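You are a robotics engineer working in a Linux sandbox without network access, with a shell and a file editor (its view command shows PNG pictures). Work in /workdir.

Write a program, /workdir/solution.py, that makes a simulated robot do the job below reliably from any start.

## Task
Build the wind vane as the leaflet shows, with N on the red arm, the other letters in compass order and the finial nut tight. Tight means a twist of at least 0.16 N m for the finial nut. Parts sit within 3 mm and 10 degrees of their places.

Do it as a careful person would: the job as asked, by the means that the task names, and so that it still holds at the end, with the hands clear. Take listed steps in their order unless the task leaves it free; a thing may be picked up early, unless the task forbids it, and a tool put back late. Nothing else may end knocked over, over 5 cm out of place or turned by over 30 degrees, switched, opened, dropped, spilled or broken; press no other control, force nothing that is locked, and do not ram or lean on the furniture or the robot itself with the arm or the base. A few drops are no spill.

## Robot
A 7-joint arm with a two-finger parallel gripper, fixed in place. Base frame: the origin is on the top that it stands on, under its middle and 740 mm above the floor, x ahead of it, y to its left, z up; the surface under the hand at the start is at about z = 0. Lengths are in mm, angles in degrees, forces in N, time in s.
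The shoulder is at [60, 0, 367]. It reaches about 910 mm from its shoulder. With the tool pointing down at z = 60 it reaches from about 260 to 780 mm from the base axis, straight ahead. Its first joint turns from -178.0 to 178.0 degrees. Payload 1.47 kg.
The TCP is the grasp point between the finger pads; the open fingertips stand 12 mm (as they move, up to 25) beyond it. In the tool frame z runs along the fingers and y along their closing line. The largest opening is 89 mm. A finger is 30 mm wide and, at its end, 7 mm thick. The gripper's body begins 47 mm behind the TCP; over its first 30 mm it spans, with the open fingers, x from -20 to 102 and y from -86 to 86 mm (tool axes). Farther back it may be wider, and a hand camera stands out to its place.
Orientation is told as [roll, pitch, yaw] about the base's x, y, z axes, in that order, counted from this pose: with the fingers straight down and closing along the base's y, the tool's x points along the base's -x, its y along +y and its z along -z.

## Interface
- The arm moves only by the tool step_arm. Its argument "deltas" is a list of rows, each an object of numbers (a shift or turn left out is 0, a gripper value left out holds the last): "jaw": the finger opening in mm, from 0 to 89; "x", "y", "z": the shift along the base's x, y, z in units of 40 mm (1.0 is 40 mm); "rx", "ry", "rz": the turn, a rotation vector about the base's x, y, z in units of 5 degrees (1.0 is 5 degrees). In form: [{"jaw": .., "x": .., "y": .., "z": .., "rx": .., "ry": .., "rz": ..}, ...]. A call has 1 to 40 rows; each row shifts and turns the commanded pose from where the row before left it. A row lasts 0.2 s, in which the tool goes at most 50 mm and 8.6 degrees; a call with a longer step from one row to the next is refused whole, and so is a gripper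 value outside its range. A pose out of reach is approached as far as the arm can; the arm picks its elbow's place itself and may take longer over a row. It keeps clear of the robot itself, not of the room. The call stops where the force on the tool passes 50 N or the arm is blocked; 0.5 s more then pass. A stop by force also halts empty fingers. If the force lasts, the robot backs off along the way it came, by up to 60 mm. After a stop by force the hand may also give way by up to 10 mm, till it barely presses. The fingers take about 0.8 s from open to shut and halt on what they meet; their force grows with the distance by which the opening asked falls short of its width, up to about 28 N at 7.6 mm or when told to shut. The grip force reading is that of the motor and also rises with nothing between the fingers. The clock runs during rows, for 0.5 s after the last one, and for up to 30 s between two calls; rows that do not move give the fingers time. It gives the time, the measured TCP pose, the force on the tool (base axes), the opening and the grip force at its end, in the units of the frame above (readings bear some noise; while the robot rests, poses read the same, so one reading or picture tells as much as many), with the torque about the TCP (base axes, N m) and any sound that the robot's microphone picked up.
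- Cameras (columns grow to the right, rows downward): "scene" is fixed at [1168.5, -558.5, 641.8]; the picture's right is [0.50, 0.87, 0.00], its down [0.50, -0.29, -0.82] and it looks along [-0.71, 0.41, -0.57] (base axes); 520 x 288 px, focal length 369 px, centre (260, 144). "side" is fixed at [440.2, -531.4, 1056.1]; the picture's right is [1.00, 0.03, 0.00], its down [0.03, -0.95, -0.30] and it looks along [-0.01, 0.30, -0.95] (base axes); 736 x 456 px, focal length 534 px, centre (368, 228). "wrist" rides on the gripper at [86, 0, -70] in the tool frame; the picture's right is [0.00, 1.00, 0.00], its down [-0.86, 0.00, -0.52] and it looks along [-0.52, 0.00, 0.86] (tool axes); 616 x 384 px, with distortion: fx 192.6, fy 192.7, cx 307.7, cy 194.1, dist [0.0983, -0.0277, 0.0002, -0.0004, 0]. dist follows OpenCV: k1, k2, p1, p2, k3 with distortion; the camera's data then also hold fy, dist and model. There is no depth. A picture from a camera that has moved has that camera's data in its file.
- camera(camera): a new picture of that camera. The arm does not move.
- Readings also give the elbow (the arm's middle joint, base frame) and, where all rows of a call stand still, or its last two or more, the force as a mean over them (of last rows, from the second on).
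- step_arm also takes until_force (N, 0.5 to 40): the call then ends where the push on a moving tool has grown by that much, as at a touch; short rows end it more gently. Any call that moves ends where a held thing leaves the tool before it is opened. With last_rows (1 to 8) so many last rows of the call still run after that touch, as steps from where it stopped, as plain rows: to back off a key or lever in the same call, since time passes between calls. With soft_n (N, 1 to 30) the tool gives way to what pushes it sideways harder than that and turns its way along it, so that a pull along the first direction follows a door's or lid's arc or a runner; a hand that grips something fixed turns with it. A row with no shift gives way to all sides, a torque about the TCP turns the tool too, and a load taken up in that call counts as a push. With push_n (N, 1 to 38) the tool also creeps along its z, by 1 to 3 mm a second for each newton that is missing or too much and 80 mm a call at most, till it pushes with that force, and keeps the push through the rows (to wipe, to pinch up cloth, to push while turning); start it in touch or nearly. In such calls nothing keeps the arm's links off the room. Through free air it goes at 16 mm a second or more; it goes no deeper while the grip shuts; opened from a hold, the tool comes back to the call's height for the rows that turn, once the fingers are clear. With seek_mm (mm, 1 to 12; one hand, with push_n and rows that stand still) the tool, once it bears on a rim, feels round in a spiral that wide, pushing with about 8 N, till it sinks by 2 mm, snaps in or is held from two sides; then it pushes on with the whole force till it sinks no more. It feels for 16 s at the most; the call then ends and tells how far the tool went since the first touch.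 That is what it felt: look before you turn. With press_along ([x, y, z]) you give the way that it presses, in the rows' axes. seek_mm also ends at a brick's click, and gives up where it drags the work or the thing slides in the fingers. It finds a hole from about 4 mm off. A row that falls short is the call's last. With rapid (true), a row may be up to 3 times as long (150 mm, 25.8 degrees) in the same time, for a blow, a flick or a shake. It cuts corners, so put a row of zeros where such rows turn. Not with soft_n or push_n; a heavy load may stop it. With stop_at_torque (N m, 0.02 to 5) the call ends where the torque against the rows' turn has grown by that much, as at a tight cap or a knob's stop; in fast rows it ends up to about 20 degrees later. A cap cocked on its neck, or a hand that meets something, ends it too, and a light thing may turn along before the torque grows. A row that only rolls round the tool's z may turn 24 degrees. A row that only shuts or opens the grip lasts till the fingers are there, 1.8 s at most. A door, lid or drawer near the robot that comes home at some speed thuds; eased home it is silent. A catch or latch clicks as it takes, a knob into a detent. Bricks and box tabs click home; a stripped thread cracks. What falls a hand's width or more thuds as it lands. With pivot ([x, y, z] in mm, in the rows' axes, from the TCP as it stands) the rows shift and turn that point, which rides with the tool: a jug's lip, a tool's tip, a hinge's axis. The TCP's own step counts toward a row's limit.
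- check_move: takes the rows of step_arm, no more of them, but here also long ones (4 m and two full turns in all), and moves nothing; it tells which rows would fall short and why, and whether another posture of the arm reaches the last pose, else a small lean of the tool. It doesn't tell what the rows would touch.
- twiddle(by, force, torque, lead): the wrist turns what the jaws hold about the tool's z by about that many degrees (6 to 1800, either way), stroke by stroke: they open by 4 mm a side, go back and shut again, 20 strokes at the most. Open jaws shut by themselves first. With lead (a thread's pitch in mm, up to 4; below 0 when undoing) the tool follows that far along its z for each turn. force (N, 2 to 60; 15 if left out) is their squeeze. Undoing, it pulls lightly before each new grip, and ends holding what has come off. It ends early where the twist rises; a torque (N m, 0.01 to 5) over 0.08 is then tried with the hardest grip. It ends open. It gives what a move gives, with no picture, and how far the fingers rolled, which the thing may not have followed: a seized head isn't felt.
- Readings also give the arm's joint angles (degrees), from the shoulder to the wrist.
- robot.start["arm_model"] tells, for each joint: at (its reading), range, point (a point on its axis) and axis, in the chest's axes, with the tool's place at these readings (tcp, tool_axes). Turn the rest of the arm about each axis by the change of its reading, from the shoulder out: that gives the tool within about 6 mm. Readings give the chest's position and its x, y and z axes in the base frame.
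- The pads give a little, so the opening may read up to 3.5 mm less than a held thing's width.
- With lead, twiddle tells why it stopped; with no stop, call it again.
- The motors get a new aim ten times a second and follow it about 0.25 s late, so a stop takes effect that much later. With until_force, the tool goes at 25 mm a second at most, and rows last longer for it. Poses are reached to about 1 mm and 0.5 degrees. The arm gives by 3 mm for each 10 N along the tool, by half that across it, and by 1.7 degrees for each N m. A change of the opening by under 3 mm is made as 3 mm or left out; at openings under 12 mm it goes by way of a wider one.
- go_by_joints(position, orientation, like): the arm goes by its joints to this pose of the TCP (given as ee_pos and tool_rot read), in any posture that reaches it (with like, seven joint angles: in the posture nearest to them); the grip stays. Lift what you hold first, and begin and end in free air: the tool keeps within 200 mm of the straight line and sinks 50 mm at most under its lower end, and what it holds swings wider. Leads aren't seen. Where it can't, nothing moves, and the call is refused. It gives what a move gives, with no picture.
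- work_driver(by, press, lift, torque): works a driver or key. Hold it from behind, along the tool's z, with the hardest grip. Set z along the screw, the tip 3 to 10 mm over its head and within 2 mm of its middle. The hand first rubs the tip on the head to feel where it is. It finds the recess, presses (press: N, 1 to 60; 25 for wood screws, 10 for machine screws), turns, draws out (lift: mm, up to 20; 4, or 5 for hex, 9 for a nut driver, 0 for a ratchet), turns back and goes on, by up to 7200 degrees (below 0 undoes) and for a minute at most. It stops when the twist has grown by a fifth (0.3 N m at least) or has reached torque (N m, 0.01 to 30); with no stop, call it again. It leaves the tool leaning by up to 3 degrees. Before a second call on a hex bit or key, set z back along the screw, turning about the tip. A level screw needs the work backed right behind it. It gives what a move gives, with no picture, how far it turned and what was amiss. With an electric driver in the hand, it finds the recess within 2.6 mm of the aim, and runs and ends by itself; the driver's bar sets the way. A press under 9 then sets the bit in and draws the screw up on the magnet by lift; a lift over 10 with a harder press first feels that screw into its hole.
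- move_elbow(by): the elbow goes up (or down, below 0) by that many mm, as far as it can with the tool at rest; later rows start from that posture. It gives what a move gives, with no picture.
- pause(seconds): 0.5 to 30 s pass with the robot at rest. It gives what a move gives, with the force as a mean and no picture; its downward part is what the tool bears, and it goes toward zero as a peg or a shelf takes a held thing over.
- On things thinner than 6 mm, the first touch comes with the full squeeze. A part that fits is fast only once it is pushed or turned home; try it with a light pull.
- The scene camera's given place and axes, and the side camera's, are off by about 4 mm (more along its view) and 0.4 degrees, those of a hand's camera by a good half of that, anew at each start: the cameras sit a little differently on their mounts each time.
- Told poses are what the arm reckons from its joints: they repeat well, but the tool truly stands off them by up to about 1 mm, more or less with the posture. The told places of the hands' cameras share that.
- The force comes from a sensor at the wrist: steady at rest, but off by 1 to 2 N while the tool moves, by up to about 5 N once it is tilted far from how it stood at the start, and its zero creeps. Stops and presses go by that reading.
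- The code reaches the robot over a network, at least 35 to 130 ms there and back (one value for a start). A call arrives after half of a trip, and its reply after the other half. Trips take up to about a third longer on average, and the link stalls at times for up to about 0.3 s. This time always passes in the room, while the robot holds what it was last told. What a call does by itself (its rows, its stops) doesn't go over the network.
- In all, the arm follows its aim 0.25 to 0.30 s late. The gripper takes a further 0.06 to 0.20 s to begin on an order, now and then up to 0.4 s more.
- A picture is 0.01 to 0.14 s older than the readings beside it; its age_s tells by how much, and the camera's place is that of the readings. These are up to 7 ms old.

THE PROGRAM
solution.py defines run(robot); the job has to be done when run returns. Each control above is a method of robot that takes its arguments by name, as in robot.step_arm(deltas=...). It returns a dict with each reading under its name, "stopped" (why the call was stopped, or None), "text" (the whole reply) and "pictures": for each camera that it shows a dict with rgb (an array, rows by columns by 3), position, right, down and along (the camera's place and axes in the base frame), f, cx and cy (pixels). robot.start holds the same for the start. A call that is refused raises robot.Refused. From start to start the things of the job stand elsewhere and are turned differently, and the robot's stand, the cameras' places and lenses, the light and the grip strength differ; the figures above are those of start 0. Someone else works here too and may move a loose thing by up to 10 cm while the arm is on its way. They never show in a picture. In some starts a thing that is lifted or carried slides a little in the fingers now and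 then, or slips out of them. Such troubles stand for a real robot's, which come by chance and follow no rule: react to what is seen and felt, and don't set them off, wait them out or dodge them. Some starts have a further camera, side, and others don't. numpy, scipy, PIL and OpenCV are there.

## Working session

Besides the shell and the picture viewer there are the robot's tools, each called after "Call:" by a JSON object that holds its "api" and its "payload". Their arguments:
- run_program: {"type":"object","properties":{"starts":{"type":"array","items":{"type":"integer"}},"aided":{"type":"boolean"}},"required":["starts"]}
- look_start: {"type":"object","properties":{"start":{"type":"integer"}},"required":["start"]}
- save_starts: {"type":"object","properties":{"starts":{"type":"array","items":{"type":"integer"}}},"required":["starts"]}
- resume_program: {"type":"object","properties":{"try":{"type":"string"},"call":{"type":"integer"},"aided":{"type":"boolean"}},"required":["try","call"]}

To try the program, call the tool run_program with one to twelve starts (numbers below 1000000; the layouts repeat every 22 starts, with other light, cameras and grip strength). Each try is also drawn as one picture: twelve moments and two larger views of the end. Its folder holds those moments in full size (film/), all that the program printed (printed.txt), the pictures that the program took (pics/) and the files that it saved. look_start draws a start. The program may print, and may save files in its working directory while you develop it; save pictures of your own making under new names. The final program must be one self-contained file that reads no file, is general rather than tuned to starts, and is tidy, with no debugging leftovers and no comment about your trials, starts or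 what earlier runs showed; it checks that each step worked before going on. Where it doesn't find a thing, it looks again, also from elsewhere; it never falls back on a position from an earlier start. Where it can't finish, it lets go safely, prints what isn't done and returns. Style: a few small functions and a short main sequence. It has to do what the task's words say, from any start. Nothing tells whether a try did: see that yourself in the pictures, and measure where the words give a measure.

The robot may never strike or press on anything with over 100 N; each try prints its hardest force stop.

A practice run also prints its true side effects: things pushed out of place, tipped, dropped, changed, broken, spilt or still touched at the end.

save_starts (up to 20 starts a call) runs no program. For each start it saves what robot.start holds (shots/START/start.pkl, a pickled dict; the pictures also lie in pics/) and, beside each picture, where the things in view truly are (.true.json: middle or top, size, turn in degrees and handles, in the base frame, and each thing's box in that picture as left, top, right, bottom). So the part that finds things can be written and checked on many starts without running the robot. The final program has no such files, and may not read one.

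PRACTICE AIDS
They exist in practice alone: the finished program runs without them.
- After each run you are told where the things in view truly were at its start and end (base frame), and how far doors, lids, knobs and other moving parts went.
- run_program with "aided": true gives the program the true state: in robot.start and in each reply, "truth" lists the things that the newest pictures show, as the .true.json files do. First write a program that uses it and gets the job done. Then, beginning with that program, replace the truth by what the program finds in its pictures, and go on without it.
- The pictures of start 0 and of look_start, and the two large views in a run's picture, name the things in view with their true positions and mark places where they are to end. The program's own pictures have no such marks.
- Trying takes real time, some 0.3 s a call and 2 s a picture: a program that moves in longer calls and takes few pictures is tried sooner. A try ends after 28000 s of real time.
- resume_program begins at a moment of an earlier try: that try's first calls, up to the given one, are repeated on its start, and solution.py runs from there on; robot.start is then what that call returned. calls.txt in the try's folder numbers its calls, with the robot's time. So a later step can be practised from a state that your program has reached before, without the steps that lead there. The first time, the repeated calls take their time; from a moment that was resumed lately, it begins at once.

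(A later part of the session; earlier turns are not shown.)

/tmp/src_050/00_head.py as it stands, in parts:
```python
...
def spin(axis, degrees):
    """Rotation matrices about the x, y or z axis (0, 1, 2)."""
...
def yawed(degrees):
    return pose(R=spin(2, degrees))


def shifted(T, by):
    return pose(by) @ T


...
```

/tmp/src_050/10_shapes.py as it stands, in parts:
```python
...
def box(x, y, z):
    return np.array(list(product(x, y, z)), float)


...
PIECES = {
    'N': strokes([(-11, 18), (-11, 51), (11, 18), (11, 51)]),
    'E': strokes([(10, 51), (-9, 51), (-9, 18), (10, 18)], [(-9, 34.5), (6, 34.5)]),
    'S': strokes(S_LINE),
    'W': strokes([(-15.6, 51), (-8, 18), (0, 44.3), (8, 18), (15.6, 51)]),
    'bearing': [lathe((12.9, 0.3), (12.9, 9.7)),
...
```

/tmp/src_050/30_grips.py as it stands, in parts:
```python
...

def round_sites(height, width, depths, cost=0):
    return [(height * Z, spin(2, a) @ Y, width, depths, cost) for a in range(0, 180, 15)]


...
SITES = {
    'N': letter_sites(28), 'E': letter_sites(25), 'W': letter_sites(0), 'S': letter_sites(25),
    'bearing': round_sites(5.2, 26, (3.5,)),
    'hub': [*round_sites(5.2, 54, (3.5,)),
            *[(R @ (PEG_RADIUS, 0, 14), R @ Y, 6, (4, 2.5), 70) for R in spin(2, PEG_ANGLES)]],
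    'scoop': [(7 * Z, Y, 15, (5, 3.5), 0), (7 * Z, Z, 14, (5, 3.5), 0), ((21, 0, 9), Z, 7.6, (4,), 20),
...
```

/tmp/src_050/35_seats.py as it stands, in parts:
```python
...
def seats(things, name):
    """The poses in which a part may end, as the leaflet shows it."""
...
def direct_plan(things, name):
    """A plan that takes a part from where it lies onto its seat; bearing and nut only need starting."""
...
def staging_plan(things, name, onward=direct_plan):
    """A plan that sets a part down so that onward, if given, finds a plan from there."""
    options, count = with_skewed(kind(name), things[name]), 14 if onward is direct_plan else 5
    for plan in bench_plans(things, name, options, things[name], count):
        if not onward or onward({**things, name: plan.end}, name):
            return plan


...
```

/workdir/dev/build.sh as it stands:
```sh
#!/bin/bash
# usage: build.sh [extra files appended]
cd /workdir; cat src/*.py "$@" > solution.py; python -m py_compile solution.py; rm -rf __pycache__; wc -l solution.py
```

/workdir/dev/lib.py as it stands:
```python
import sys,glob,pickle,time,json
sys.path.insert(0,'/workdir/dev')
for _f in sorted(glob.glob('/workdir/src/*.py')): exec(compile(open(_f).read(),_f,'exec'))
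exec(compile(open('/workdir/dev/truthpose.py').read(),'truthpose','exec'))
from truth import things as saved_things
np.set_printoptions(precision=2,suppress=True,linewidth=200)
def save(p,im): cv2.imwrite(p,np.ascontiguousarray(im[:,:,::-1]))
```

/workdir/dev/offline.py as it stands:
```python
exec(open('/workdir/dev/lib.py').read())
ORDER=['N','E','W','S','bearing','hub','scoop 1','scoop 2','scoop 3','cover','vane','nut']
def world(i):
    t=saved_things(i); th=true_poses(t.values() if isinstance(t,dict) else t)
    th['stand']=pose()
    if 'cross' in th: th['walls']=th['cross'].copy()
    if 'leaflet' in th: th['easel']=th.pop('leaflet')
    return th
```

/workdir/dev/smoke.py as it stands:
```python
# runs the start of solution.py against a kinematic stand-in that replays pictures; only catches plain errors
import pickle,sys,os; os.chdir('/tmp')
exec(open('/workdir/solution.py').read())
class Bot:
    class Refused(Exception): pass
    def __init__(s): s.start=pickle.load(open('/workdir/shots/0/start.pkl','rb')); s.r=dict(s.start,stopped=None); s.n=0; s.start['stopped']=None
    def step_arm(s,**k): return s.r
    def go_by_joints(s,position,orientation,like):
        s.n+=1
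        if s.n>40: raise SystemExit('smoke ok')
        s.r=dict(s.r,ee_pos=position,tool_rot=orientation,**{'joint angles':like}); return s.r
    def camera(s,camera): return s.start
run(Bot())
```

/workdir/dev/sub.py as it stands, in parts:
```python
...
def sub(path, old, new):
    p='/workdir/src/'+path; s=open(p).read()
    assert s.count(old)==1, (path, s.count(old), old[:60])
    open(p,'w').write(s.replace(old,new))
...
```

```bash
cd /workdir && cat src/70_steps.py src/90_run.py
```

```text
# ---------------------------------------------------------------- handling the parts

TOUCH = 1.6


def grip(scene, name, hold):
    """Shuts the jaws on a part. Returns the hold as it has turned out, and the poses that lift the part."""
    arm, lying = scene.arm, on_top(name, scene.things[name])
    path = pick_path(Space(without(scene.things, name)), name, hold, lying)
    arm.jaws(hold.opening)
    arm.travel(Space(scene.things), hand_balls(hold.opening), *path)
    if not scene.refit([scene.picture()], name, NEARLY):
        raise Trouble('it is not where it was')
    above, tool, *lift = scene.things[name] @ inverse(lying) @ path
    stopped = arm.move(backed(tool, 25), 10, until_force=6) or arm.move(tool, 3, until_force=6)
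    blocked = stopped and gap(arm.tool, tool)[0] > 2.5 or arm.jaws(0)
    if blocked or not 0.75 * hold.width - 1 < arm.opening < hold.width + 4:
        FAILED_GRIPS.append(tool)
        arm.jaws(hold.opening)
        arm.move(above)
        raise Trouble('the hand met something' if blocked else 'the jaws missed it')
    return hold._replace(tool=hold.tool @ pose((inverse(tool) @ arm.tool)[:3, 3] * (1, 0, 1))), lift


def pick(scene, name, hold):
    """Takes a part up, and returns the hold as it has turned out."""
    hold, lift = grip(scene, name, hold)
    del scene.things[name]
    for goal in lift:
        scene.arm.move(goal, 8, until_force=12)
    return hold


def carry(scene, name, plan, above):
    """Brings the held part to the loft above its place, which it first meets at that height."""
    arm, tool = scene.arm, plan.place @ plan.hold.tool
    loads = [load_balls(name, inverse(tool) @ shifted(plan.place, -sag * Z)) for sag in (0, SAG)]
    shape = np.vstack([hand_balls(plan.hold.width), *loads])
    if not arm.empty():
        arm.travel(Space(scene.things), shape, *place_path(tool, above + LOFT),
                   peril=partial(peril_of_fall, scene.things['cross']))
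    if arm.empty():
        raise Trouble('it slipped out')


def seen_in_hand(scene, view, name, hold):
    """Guesses at the held part's pose in the tool's frame: first as it was gripped, and then slid, swung or turned."""
    tool, across = scene.arm.tool, scene.arm.tool[:3, 1]
    gripped, down = tool @ inverse(hold.tool), unit(across * across[2] - Z)
    sight = middle_of(name, gripped) - view.camera[:3, 3]
    maps, unlikely = [evidence(view, COLOURS[kind(name)], scene.things)], 0.1 if kind(name) == 'scoop' else 0.05

    def fitted(T, third, doubt, handicap, about=None):
        aside = unit(np.cross(across, third))
        axes = np.column_stack([aside, across, np.cross(aside, across)])
        T, share = fit([view], name, T, scene.things, doubt, 5, axes, about)
        return Guess(share + 0.4 * likeness([view], maps, kind(name), T[None])[0] - handicap, name, inverse(tool) @ T)

    guesses = [fitted(gripped, sight, (1.5, 0.5, 0.15, 1, 3, 1), 0)]
    for sag in range(3, SAG + 8, 3):
        guesses.append(fitted(shifted(gripped, sag * down), down, (0.3, 0.5, 3, 1, 0.7, 1), unlikely))
    for sag, swing in product((0, 5, 10), (12, -12, 25, -25)):
        swung = shifted(tool, sag * down) @ pose(18 * Z, spin(1, swing)) @ pose(-18 * Z) @ inverse(hold.tool)
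        guesses.append(fitted(swung, sight, (2, 0.5, 0.7, 1, 4, 1), 2.4 * unlikely))
    if kind(name) == 'scoop' and hold.width > 30:
        cup = apply(gripped, CUP_MIDDLE[None])[0]
        for turn in range(-16, 13, 4):
            turned = twisted(gripped, np.r_[0, 0, 0, turn * gripped[:3, 2]], cup)
            guesses.append(fitted(turned, sight, (1, 0.5, 0.15, 0.3, 3, 4), 0.05, cup))
    return guesses


def lower(arm, goal, rims, slack):
    """Feels the tool down to a goal, slowly at the rims (heights above it); a caught part gives way or circles.

    Tells whether the part got there but for the slack, or else out of the fingers."""
    circles, sidesteps = 2 * len(rims), 6
    for _ in range(80):
        miss, force = (goal - arm.tool)[:3, 3], arm.push()
        left, caught = -miss[2], force[2] > TOUCH
        if left < (slack if caught else 0.3) or arm.slipped():
            return True
        if not caught:
            step = np.clip(min(left - rim - 2.5 for rim in (*rims, 0) if left > rim - 6), 0.9, 8)
            free = left > max(rims) + 0.5 and norm(force[:2]) < TOUCH
            aside = 0.7 * miss[:2] if free else 0.15 * force[:2]
            arm.nudge(*[np.r_[aside, -step] / 2] * 2)
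        elif sidesteps and norm(force[:2]) > max(0.6 * force[2], 1.3):
            arm.nudge(0.25 * force * (1, 1, 0))
            sidesteps -= 1
        elif circles:
            arm.circle(1.7 - 0.6 * (circles % 2 == 0))
            circles -= 1
        else:
            break
    return False


def touch_down(arm, goal, within):
    """Lowers the tool to a goal, slowly within some height above it. Tells whether the held part touched on the way."""
    arm.tare()
    lower(arm, goal, np.arange(0, within + 1, 5), np.inf)
    return arm.push()[2] > TOUCH


def sounded(arm, guesses, rim):
    """Feels how far the held part has slid down, by setting it on a rim. Returns its pose in the tool's frame."""
    arm.move(shifted(rim @ inverse(best(guesses).pose), 5 * Z), 4, until_force=6)
    depth = (arm.tool @ guesses[0].pose - rim)[2, 3] + 4
    if touch_down(arm, shifted(arm.tool, -depth * Z), depth):
        guesses[0] = guesses[0]._replace(score=max(guesses[0].score, BORNE_OUT))
        misses = [(rim - arm.tool @ found.pose)[2, 3] - 0.5 for found in guesses]
        guesses = [Guess(score - 0.04 * abs(miss), name, held @ pose(miss * (arm.tool @ held)[2, :3]))
                   for (score, name, held), miss in zip(guesses, misses)]
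    else:
        guesses = guesses[:1]
    arm.nudge(3 * Z, 3 * Z)
    return best(guesses).pose


def press(arm, goal, most):
    """Pushes the tool down to a goal with at most that force. Once in touch, it gives way sideways."""
    step = 0.8
    for _ in range(80):
        miss, force = (goal - arm.tool)[:3, 3], arm.push()
        if miss[2] > -0.2 or force[2] > most:
            break
        aside = 0.15 * force[:2] + 0.5 * miss[:2] * (norm(force) < TOUCH)
        arm.nudge(*[np.r_[aside, -step] / 2] * 2)
        left = (arm.tool - goal)[2, 3]
        step = np.clip(min(1.5 * (-miss[2] - left), left - 3), 0.9, 4)


def release(scene, name, hold, T):
    scene.arm.jaws(hold.opening)
    scene.things[name] = T
    scene.arm.move(backed(scene.arm.tool, HOVER), 10, until_force=8)


def set_down(scene, name, plan):
    """Lays the held part on the bench."""
    arm = scene.arm
    carry(scene, name, plan, 0)
    held = best(seen_in_hand(scene, scene.picture(), name, plan.hold)).pose
    tool = plan.place @ plan.hold.tool
    sag = apply(plan.place, surface(name))[:, 2].min() - apply(tool @ held, surface(name))[:, 2].min()
    touch_down(arm, shifted(tool, min(sag, 0) * Z), abs(sag) + 5)
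    release(scene, name, plan.hold, on_top(name, arm.tool @ held))


def line_up(scene, name, plan, above, in_doubt=False):
    """Brings the held part just above its place, by one picture of both. Returns the place and the tool's goal."""
    arm, on_carrier = scene.arm, inverse(scene.things[carrier(name)]) @ plan.place
    carry(scene, name, plan, above)
    view = scene.picture()
    guesses = seen_in_hand(scene, view, name, plan.hold)
    held = best(guesses).pose
    scene.follow_carrier(view, name, arm.tool @ held, plan.place)
    place = scene.things[carrier(name)] @ on_carrier
    if in_doubt or (place @ inverse(held) - place @ plan.hold.tool)[2, 3] > 3:
        held = sounded(arm, guesses, place @ pose((0, 5, above)))
    goal = place @ inverse(held)
    if not arm.holds(plan.hold) or Space(scene.things).room(goal, hand_balls(plan.hold.width)) < -1:
        raise Trouble('it has slid too far in the hand')
    arm.move(shifted(goal, (above + 5) * Z), 4, until_force=6)
    return place, goal


def feel_on(scene, name, plan, rims, slack, beyond=0):
    """Lowers the held part to its place, which it returns.

    If it stays on the rim, it is tried a little aside; if it stays lower down, it is lined up anew."""
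    arm = scene.arm
    for turns, in_doubt in (((0, 1, 2), False), ((0, 3, 4), True), ((5, 6, 7), True)):
        place, goal = line_up(scene, name, plan, rims[0], in_doubt)
        plan = plan._replace(place=place)
        arm.tare()
        for turn in turns:
            aim = shifted(goal, 1.2 * np.sqrt(turn) * spin(2, 137.5 * turn) @ X)
            if turn:
                arm.move(shifted(aim, (rims[0] + 4) * Z), 2, until_force=6)
            if lower(arm, shifted(aim, -beyond * Z), np.add(rims, beyond), slack + beyond):
                return place
            depth = rims[0] - (arm.tool - goal)[2, 3]
            arm.nudge(2 * Z, 2 * Z)
            if depth > 4.5:
                break
        if not arm.slipped():
            arm.move(shifted(arm.tool, (depth + LOFT - 4) * Z), 4)
        if arm.slipped():
            return place
    raise Trouble('it does not go on')


def turn_hub(scene, hold):
    """Turns the hub, which spins freely, by the scoop in the hand to stand as in the leaflet. Returns the motion."""
    arm, hub, start = scene.arm, scene.things['hub'], scene.arm.tool
    stray = min(turn_between(hub, seats(scene.things, 'hub'))[:, 2], key=abs)
    end = hub @ yawed(stray) @ inverse(hub) @ start
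    fixed = without(scene.things, 'hub', *[name for name in STEPS if carrier(name) == 'hub'])
    if abs(stray) > 3 and not arm.slipped() and passable(Space(fixed), hold, (start, end, backed(end, HOVER))):
        arm.orbit(hub[:3, 3], stray)
        scene.put('hub', hub @ yawed(turn_between(start, arm.tool)[2]))
    return scene.things['hub'] @ inverse(hub)


def slide_on(scene, name, plan):
    """Slides the held part onto its tab, its peg or the mast, and lets go."""
    above = entry(name)
    place = feel_on(scene, name, plan, [above, above - THREAD] if name in HEIGHTS else [above], 3.3)
    if carrier(name) == 'hub':
        place = turn_hub(scene, plan.hold) @ place
    release(scene, name, plan.hold, place)
    scene.confirm(name, place)


def fork(mast, yaw, tilt, height):
    """The tool's pose with its fingers on both sides of the mast and their lowest corners at a height."""
    R = spin(2, yaw) @ DOWN @ spin(1, tilt)
    return pose((*mast[:2], height + 3.5) - R @ (-12.5 * np.sign(R[2, 0]) * (tilt != 0), 0, tip(FORK) - 3.5), R)


def fork_path(scene):
    """Tool poses for pushing the bearing down: flat as far as the mast's tip allows, and tilted for the rest."""
    space, mast, foot = Space(without(scene.things, 'bearing')), scene.things['cross'][:3, 3], MAST_FOOT + 10
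    paths = [[fork(mast, yaw, *stage) for stage in ((0, MAST_TOP + 22), (0, foot + 24), (0, foot + 29),
                                                    (tilt, foot + 29), (tilt, foot - 2))]
             for yaw in range(0, 360, 20) for tilt in (40, -40)]
    paths = [path for path in paths if space.room(np.array(path), hand_balls(FORK)).min() > 1]
    costs = [min(space.ways(*path)[1], default=np.inf) + 0.1 * gap(path[0], scene.arm.tool)[1]
             + pose_cost(path[-1], FORK) for path in paths]
    if min(costs, default=np.inf) == np.inf:
        raise Trouble('no room to press it down')
    return paths[np.argmin(costs)]


def press_bearing(scene):
    """Pushes the bearing down the mast with the fingertips."""
    arm, path = scene.arm, fork_path(scene)
    arm.jaws(FORK)
    arm.travel(Space(scene.things), hand_balls(FORK), *path)
    for start, goal in (path[:2], path[3:]):
        arm.move(start, 10)
        arm.tare()
        press(arm, goal, 41)
        left = (arm.tool - goal)[2, 3]
        arm.nudge(*[3 * Z] * 5)
        if left > 5:
            break
    arm.jaws(30)
    arm.move(backed(arm.tool, HOVER), 10, until_force=8)
    scene.confirm('bearing', seats(scene.things, 'bearing')[0])


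def fit_bearing(scene, name, plan):
    """Starts the tight bearing on the mast, and then presses it home."""
    arm = scene.arm
    place, goal = line_up(scene, name, plan, 3)
    arm.tare()
    for radius in (1, 1.7, 2.4):
        press(arm, shifted(goal, -2 * Z), 3.5)
        arm.circle(radius)
    press(arm, shifted(goal, -5 * Z), 14)
    release(scene, name, plan.hold, place)
    press_bearing(scene)


def tighten_nut(scene, hold):
    """Turns the gripped nut tight. After each turn the pads are set so low that they cover it all the way down."""
    arm, seat = scene.arm, seats(scene.things, 'nut')[0]
    low = (*arm.tool[:2, 3], seat[2, 3] + 3 + tip(hold.width))
    for _ in range(10):
        stop = arm.note(arm.robot.twiddle(by=360, force=15, torque=NUT_TORQUE, lead=NUT_LEAD)) or ''
        if 'torque asked for' in stop or arm.empty():
            break
        arm.move(pose(low, spin(2, heading(-arm.tool[:3, 0])) @ DOWN), 3, until_force=6)
    release(scene, 'nut', hold, seat)
    if 'torque asked for' not in stop:
        scene.lose('nut', seat[:3, 3])
        raise Trouble('it does not get tight')
    scene.confirm('nut', seat)


def screw_on_nut(scene, name, plan):
    """Sets the nut on the thread and turns it tight."""
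    feel_on(scene, name, plan, [3], 1.2, beyond=2)
    if not scene.arm.holds(plan.hold):
        raise Trouble('it slipped out')
    tighten_nut(scene, plan.hold)


# ---------------------------------------------------------------- the job

def let_go(scene, name, hold, lying):
    """Frees the hand of a part: on a clear spot of the bench, or else on whatever is under it."""
    arm = scene.arm
    for _ in range(2):
        with suppress(Trouble):
            arm.tare()
            if not arm.empty() and (plan := parking_plan(scene.things, name, hold, lying)):
                return set_down(scene, name, plan)
    if not arm.empty():
        arm.move(shifted(arm.tool, -arm.tool[2, 3] * Z), 4, until_force=4)
        release(scene, name, hold, arm.tool)
    scene.lose(name, arm.tool[:3, 3])


def handle(scene, name, plan, finish):
    """Picks a part and has finish bring it to its place. Where that fails, the hand is freed."""
    lying = scene.things[name]
    plan = plan._replace(hold=pick(scene, name, plan.hold))
    try:
        finish(scene, name, plan)
    except Trouble:
        if name not in (*scene.things, *scene.last_seen):
            let_go(scene, name, plan.hold, lying)
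        scene.review(scene.things['cross'][:3, 3] + 60 * Z)
        raise


def advance(scene, name):
    """Seats a part, or else makes that easier: by clearing its seat, laying it anew or moving a neighbour."""
    if not (name in scene.things or scene.find_on_cross(name) or scene.find_again(name)):
        raise Trouble('it is not to be seen')
    scene.inspect(name)
    if name != 'nut' and sits(scene.things, name):
        return scene.confirm(name, scene.things[name])
    if name == 'bearing' and on_mast(scene.things, name):
        return press_bearing(scene)
    blockers = scene.neighbours(name, 6, seats(scene.things, name)[0])
    if not blockers and (plan := direct_plan(scene.things, name)):
        if name == 'nut' and on_mast(scene.things, name):
            return tighten_nut(scene, grip(scene, name, plan.hold)[0])
        return handle(scene, name, plan, {'bearing': fit_bearing, 'nut': screw_on_nut}.get(name, slide_on))
    moves = [(other, None) for other in blockers] or [
        (name, direct_plan), (name, staging_plan), *[(other, None) for other in (*scene.neighbours(name, 60), name)]]
    for mover, onward in moves:
        if mover != name:
            scene.inspect(mover)
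        if plan := staging_plan(scene.things, mover, onward):
            return handle(scene, mover, plan, set_down)
    raise Trouble('the hand cannot get at it')


def run(robot):
    scene, tries = Scene(Arm(robot)), Counter()
    while scene.loose() and tries[name := scene.loose()[0]] < 15:
        tries[name] += 1
        try:
            if not scene.surveyed:
                scene.survey()
            advance(scene, name)
            if not scene.loose():
                scene.check_all()
        except Trouble as trouble:
            print(f'{name}: {trouble}')
    print('Not done: ' + ', '.join(scene.loose()) if scene.loose() else 'The wind vane is built.')
```

```bash
cd /workdir && cat dev/layouts.py | head -70; cat dev/wrap.py | head -80; cat dev/truthpose.py | head -40
```

```text
exec(open('/workdir/dev/offline.py').read())
for i in range(int(sys.argv[1]),22,2):
    th=world(i); out=[]; t=time.time()
    if 'cross' not in th: print(i,'no cross'); continue
    for name in ORDER:
        if name not in th: out.append(name+':absent'); continue
        p=direct_plan(th,name)
        if p is None:
            t1=time.time(); p=staging_plan(th,name)
            out.append(f'{name}:'+(f'STAGE(w{p.hold.width:.0f} c{p.hold.cost:.0f} lean{lean(th[name]@p.hold.aim):.0f} skew{gap(p.hold.aim,p.hold.tool)[1]:.0f} up{p.place[2,:3].round(1)}' if p else 'NONE(')+f' r{norm(th[name][:2,3]):.0f} {time.time()-t1:.0f}s)')
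        elif p.hold.cost>75: out.append(f'{name}:(w{p.hold.width:.0f} c{p.hold.cost:.0f} lean{lean(th[name]@p.hold.aim):.0f}/{lean(p.place@p.hold.aim):.0f})')
        s=seats(th,name); th[name]=s[np.argmin(gap(s,p.place)[0])] if p else s[0]
    print(i,f'{time.time()-t:.0f}s',*out,flush=True)


# ======================== dev logging ========================
import pickle, time, functools, traceback, sys
LOG = open('log.txt', 'w')
np.set_printoptions(precision=1, suppress=True, linewidth=220)
DEV = dict(depth=0, truth={}, arm=None, scene=None, pics=0, states=[])
def log(*a): print('%5.0f %s' % (DEV['arm'].reply['clock'] if DEV['arm'] else 0, ' ' * DEV['depth']), *a, file=LOG, flush=True)
def brief(a):
    if isinstance(a, (str, int, float, bool)) or a is None: return str(a)
    if isinstance(a, Plan): return 'Plan(%s lean %.0f at %s up %s)' % (brief(a.hold), lean(a.place @ a.hold.tool), a.place[:3, 3], a.place[2, :3])
    if isinstance(a, Hold): return 'Hold(w%.0f c%.0f skew%.0f)' % (a.width, a.cost, gap(a.aim, a.tool)[1])
    if isinstance(a, Guess): return '%s %.2f %s' % (a.name, a.score, against(a.name, a.pose))
    if isinstance(a, np.bool_): return str(a)
    if isinstance(a, list) and a and isinstance(a[0], View): return 'views%s' % [v.n for v in a]
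    if isinstance(a, list) and a and isinstance(a[0], Guess): return ' '.join('%s %.2f %s' % (g.name, g.score, against(g.name, g.pose)) for g in a[:3])
    return ''
def against(name, T):
    th = true_poses(DEV['truth'].values())
    ks = [k for k in th if kind(k) == kind(name)]
    if not ks: return '?'
    k = min(ks, key=lambda k: norm(middle_of(k, th[k]) - middle_of(k, T)))
    d = middle_of(k, T) - middle_of(k, th[k]); a = turn_between(th[k], T)
    if kind(k) in ('bearing', 'cover', 'nut'): a = np.degrees(np.arccos(T[2, 2].clip(-1, 1)))
    elif kind(k) == 'hub': a = np.array([np.degrees(np.arccos(T[2, 2].clip(-1, 1))), (heading(T[:3, 0]) - heading(th[k][:3, 0]) + 60) % 120 - 60])
    return 'err%s%s' % (d, np.round(a))
def traced(owner, name, quiet=False):
    f = getattr(owner, name) if not isinstance(owner, dict) else owner[name]
    @functools.wraps(f)
    def g(*a, **k):
        if not quiet: log(name, *filter(None, map(brief, a)))
        DEV['depth'] += 1; t = time.process_time()
        try: r = f(*a, **k)
        except Trouble as e:
            DEV['depth'] -= 1; log('!!', name, e); raise
        DEV['depth'] -= 1; t = time.process_time() - t
        if brief(r) not in ('', 'None') or name.endswith('plan') or t > 15 and quiet: log('->', name, brief(r), '%.0fs' % t)
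        return r
    if isinstance(owner, dict): owner[name] = g
    else: setattr(owner, name, g)
for _n in 'advance grip carry set_down slide_on fit_bearing screw_on_nut tighten_nut press_bearing direct_plan staging_plan parking_plan let_go release lower press turn_hub sounded'.split(): traced(globals(), _n)
for _n in ('search', 'route', 'guess_cross'): traced(globals(), _n, True)
for _n in 'survey find_on_cross find_again inspect confirm lose follow_cross'.split(): traced(Scene, _n)
traced(Scene, 'look', True); traced(Arm, 'travel', True)
_note, _init, _fit, _discover, _advance, _run, _nudge, _line_up, _jaws, _seen = Arm.note, Scene.__init__, fit, discover, advance, run, Arm.nudge, line_up, Arm.jaws, seen_in_hand
def note(self, reply):
    r = _note(self, reply); DEV['arm'] = self
    if r: log('STOP', r[:150], self.tool[:3, 3], self.force, self.opening)
    if 'fingers rolled' in reply: log('twiddle', reply['fingers rolled'], self.tool[:3, 3], self.force)
    return r
Arm.note = note
_hop = Arm.hop
def hop(self, q):
    q0, t0 = self.joints, self.reply['clock']
    ok = _hop(self, q)
    if not ok and self.joints is q0: log('HOP refused', q0, q)
    elif not ok or self.reply['clock'] - t0 > 35: log('HOP', ok, '%.1fs' % (self.reply['clock'] - t0), q0, q, self.joints)
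    return ok
Arm.hop = hop
def nudge(self, *shifts):
    r = _nudge(self, *shifts); log('.', 'circle %.1f' % norm(shifts[0]) if len(shifts) > 8 else np.sum(shifts, 0), self.tool[:3, 3], 'F', self.force, self.opening); return r
Arm.nudge = nudge
def jaws(self, o):
    r = _jaws(self, o)
    if o == 0: log('shut', self.opening, 'F', self.force, 'lean %.0f' % lean(self.tool))
    return r
Arm.jaws = jaws
def take_truth(reply):
    new = reply.get('truth') or []
    for t in new:
        key = t['name']
        if key == 'wind scoop':
            old = [k for k, u in DEV['truth'].items() if u['name'] == key]
            near = [k for k in old if norm(np.subtract(DEV['truth'][k]['centre'], t['centre'])) < 12]
            key = near[0] if near else 'scoop%d' % len(old)
        DEV['truth'][key] = t
def picture(self):
    reply = self.arm.robot.camera(camera='wrist'); take_truth(reply)
    view = View(reply['pictures']['wrist'], self.arm.reply, self.calibration)
    DEV['pics'] += 1; view.n = DEV['pics']
TRUE_NAMES = {'north letter':'N','east letter':'E','south letter':'S','west letter':'W','ball bearing':'bearing','cup hub':'hub','wind scoop':'scoop','hub cover':'cover','fish vane':'vane','finial nut':'nut','compass cross':'cross','leaflet':'leaflet','cup board':'board','vane rest':'rest'}
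def true_poses(things):
    out = {}; k = 0
    for t in things:
        n = TRUE_NAMES.get(t['name'])
        if n is None: continue
        pts = np.vstack(PIECES[n]); mid = (pts.min(0) + pts.max(0)) / 2
        if n == 'leaflet': mid = np.array([0, 0, 133.])
        if n == 'board': mid = np.array([0, 0, 10.])
        R = spin(2, t['yaw'])
        if n == 'scoop':
            k += 1; n = f'scoop {k}'
            if t['tilt'] > 60:
                ext = t['foot_top_z'][1] - t['foot_top_z'][0]
                R = R @ (spin(0, 90) if ext < 23 else spin(1, -(ext - 20) / 77 * 57.3) @ spin(0, -90))
        if n == 'vane': R = R @ spin(1, t['tilt'])
        out[n] = pose(np.array(t['centre']) - R @ mid, R)
    return out
```

```bash
cd /workdir && dev/build.sh dev/truthpose.py dev/wrap.py && (OMP_NUM_THREADS=1 timeout 500 python dev/smoke.py 2>&1 | tail -5)
```

```text
2049 solution.py
smoke ok
```

```bash
cd /workdir && cat dev/offline.py; cat > /tmp/l11.py <<'EOF'
exec(open('/workdir/dev/offline.py').read())
import sys
mode = sys.argv[1]
if mode == 'fine':
    SITES['bearing'] = [(5.2 * Z, spin(2, a) @ Y, 26, (3.5,), 0) for a in np.arange(0, 180, 7.5)]
if mode == 'stand':
    PIECES['stand'][0] = box((-145, 140), (-135, 220), (65, 105))
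if mode == 'stand2':
    PIECES['stand'][0] = box((-143, 138), (-133, 218), (67, 103))
rng = np.random.default_rng(0)
res = []
for k in range(12):
    th = world(11)
    for name in 'NEWS': th[name] = seats(th, name)[0]
    th['bearing'] = shifted(th['bearing'], np.r_[rng.normal(0, 1, 2), 0]) @ yawed(rng.uniform(0, 360))
    t = time.time()
    p = direct_plan(th, 'bearing'); s = None if p else staging_plan(th, 'bearing')
    res.append('D' if p else 'S' if s else '-')
    print(res[-1], end='%.0f ' % (time.time() - t), flush=True)
print(mode)
EOF
(OMP_NUM_THREADS=1 python /tmp/l11.py base; OMP_NUM_THREADS=1 python /tmp/l11.py stand) > /tmp/o1.txt 2>&1 & (OMP_NUM_THREADS=1 python /tmp/l11.py fine;  OMP_NUM_THREADS=1 python /tmp/l11.py stand2) > /tmp/o2.txt 2>&1; wait; cat /tmp/o1.txt /tmp/o2.txt
```

```text
exec(open('/workdir/dev/lib.py').read())
ORDER=['N','E','W','S','bearing','hub','scoop 1','scoop 2','scoop 3','cover','vane','nut']
def world(i):
    t=saved_things(i); th=true_poses(t.values() if isinstance(t,dict) else t)
    th['stand']=pose()
    if 'cross' in th: th['walls']=th['cross'].copy()
    if 'leaflet' in th: th['easel']=th.pop('leaflet')
    return th
D1 D0 D0 D0 D0 D0 -0 D0 D0 D0 D0 D0 base
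D1 D0 D0 D0 D0 D0 -1 D0 D0 D0 D0 D0 stand
D1 D0 D0 D0 D0 D0 D0 D0 D0 D0 D0 D0 fine
D1 D0 D0 D0 D0 D0 D0 D0 D0 D0 D0 D0 stand2
```

```bash
cd /workdir && python - <<'EOF'
exec(open('dev/sub.py').read())
sub('30_grips.py', """def round_sites(height, width, depths, cost=0):
    return [(height * Z, spin(2, a) @ Y, width, depths, cost) for a in range(0, 180, 15)]""",
"""def round_sites(height, width, depths, cost=0, step=15):
    return [(height * Z, spin(2, a) @ Y, width, depths, cost) for a in np.arange(0, 180, step)]""")
sub('30_grips.py', "'bearing': round_sites(5.2, 26, (3.5,)),", "'bearing': round_sites(5.2, 26, (3.5,), step=7.5),")
EOF
dev/build.sh dev/truthpose.py dev/wrap.py; (OMP_NUM_THREADS=1 timeout 550 python dev/layouts.py 0 > /tmp/l0.txt 2>&1 & OMP_NUM_THREADS=1 timeout 550 python dev/layouts.py 1 > /tmp/l1.txt 2>&1; wait); cat /tmp/l0.txt /tmp/l1.txt | cut -c1-330
```

```text
2049 solution.py
0 27s scoop 3:STAGE(w14 c6 lean4 skew0 up[ 0. -1.  0.] r732 2s) nut:STAGE(w28 c19 lean20 skew0 up[0. 0. 1.] r813 2s)
2 14s S:STAGE(w30 c51 lean40 skew0 up[0. 0. 1.] r895 2s) scoop 3:STAGE(w14 c6 lean4 skew0 up[ 0. -1.  0.] r459 2s)
4 15s scoop 1:STAGE(w14 c6 lean4 skew0 up[ 0. -1.  0.] r326 3s) scoop 3:(w36 c88 lean70/20)
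6 14s E:STAGE(w5 c17 lean30 skew0 up[0. 0. 1.] r193 3s) scoop 3:(w36 c97 lean60/30)
8 11s scoop 2:STAGE(w36 c25 lean30 skew0 up[ 0. -1.  0.] r810 2s) scoop 3:STAGE(w14 c17 lean14 skew0 up[ 0. -1.  0.] r788 1s)
10 11s scoop 3:STAGE(w14 c6 lean4 skew0 up[ 0. -1.  0.] r737 1s) nut:STAGE(w28 c19 lean20 skew0 up[0. 0. 1.] r825 2s)
12 8s scoop 3:(w36 c91 lean70/20)
14 9s N:STAGE(w5 c85 lean50 skew18 up[0. 0. 1.] r893 2s) scoop 3:(w36 c86 lean60/30)
16 10s scoop 2:STAGE(w36 c179 lean60 skew0 up[ 0.9 -0.4  0. ] r833 1s) scoop 3:STAGE(w14 c16 lean14 skew0 up[ 0. -1.  0.] r783 1s)
18 14s scoop 1:STAGE(w14 c6 lean4 skew0 up[ 0. -1.  0.] r685 2s) scoop 2:STAGE(w14 c6 lean4 skew0 up[ 0. -1.  0.] r773 2s) scoop 3:STAGE(w36 c25 lean4 skew0 up[ 0. -1.  0.] r665 3s)
20 10s scoop 1:STAGE(w14 c13 lean4 skew0 up[ 0. -1.  0.] r296 2s)
1 34s scoop 2:STAGE(w14 c7 lean6 skew0 up[ 0. -1.  0.] r313 7s) scoop 3:STAGE(w14 c6 lean4 skew0 up[ 0. -1.  0.] r363 3s)
3 19s scoop 2:STAGE(w14 c6 lean4 skew0 up[ 0. -1.  0.] r309 3s) scoop 3:STAGE(w14 c6 lean4 skew0 up[ 0. -1.  0.] r637 3s) nut:STAGE(w28 c13 lean10 skew0 up[0. 0. 1.] r238 3s)
5 16s scoop 3:STAGE(w14 c6 lean4 skew0 up[ 0. -1.  0.] r712 1s)
7 10s scoop 3:(w36 c85 lean50/40)
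9 18s scoop 2:STAGE(w14 c16 lean4 skew0 up[ 0. -1.  0.] r378 5s) scoop 3:STAGE(w14 c6 lean4 skew0 up[ 0. -1.  0.] r365 4s)
11 13s scoop 1:STAGE(w14 c49 lean60 skew0 up[-0.9 -0.4  0. ] r701 1s) scoop 2:STAGE(w36 c72 lean10 skew0 up[ 0. -1.  0.] r301 2s)
13 12s scoop 2:(w36 c114 lean19/72) scoop 3:STAGE(w36 c16 lean20 skew0 up[ 0. -1.  0.] r263 2s) nut:STAGE(w28 c30 lean40 skew0 up[0. 0. 1.] r180 2s)
15 12s scoop 3:STAGE(w14 c6 lean4 skew0 up[ 0. -1.  0.] r312 4s)
17 18s scoop 3:STAGE(w14 c6 lean4 skew0 up[ 0. -1.  0.] r738 1s)
19 no cross
21 14s scoop 3:STAGE(w36 c20 lean20 skew0 up[ 0. -1.  0.] r793 1s) nut:STAGE(w28 c24 lean30 skew0 up[0. 0. 1.] r845 1s)
```

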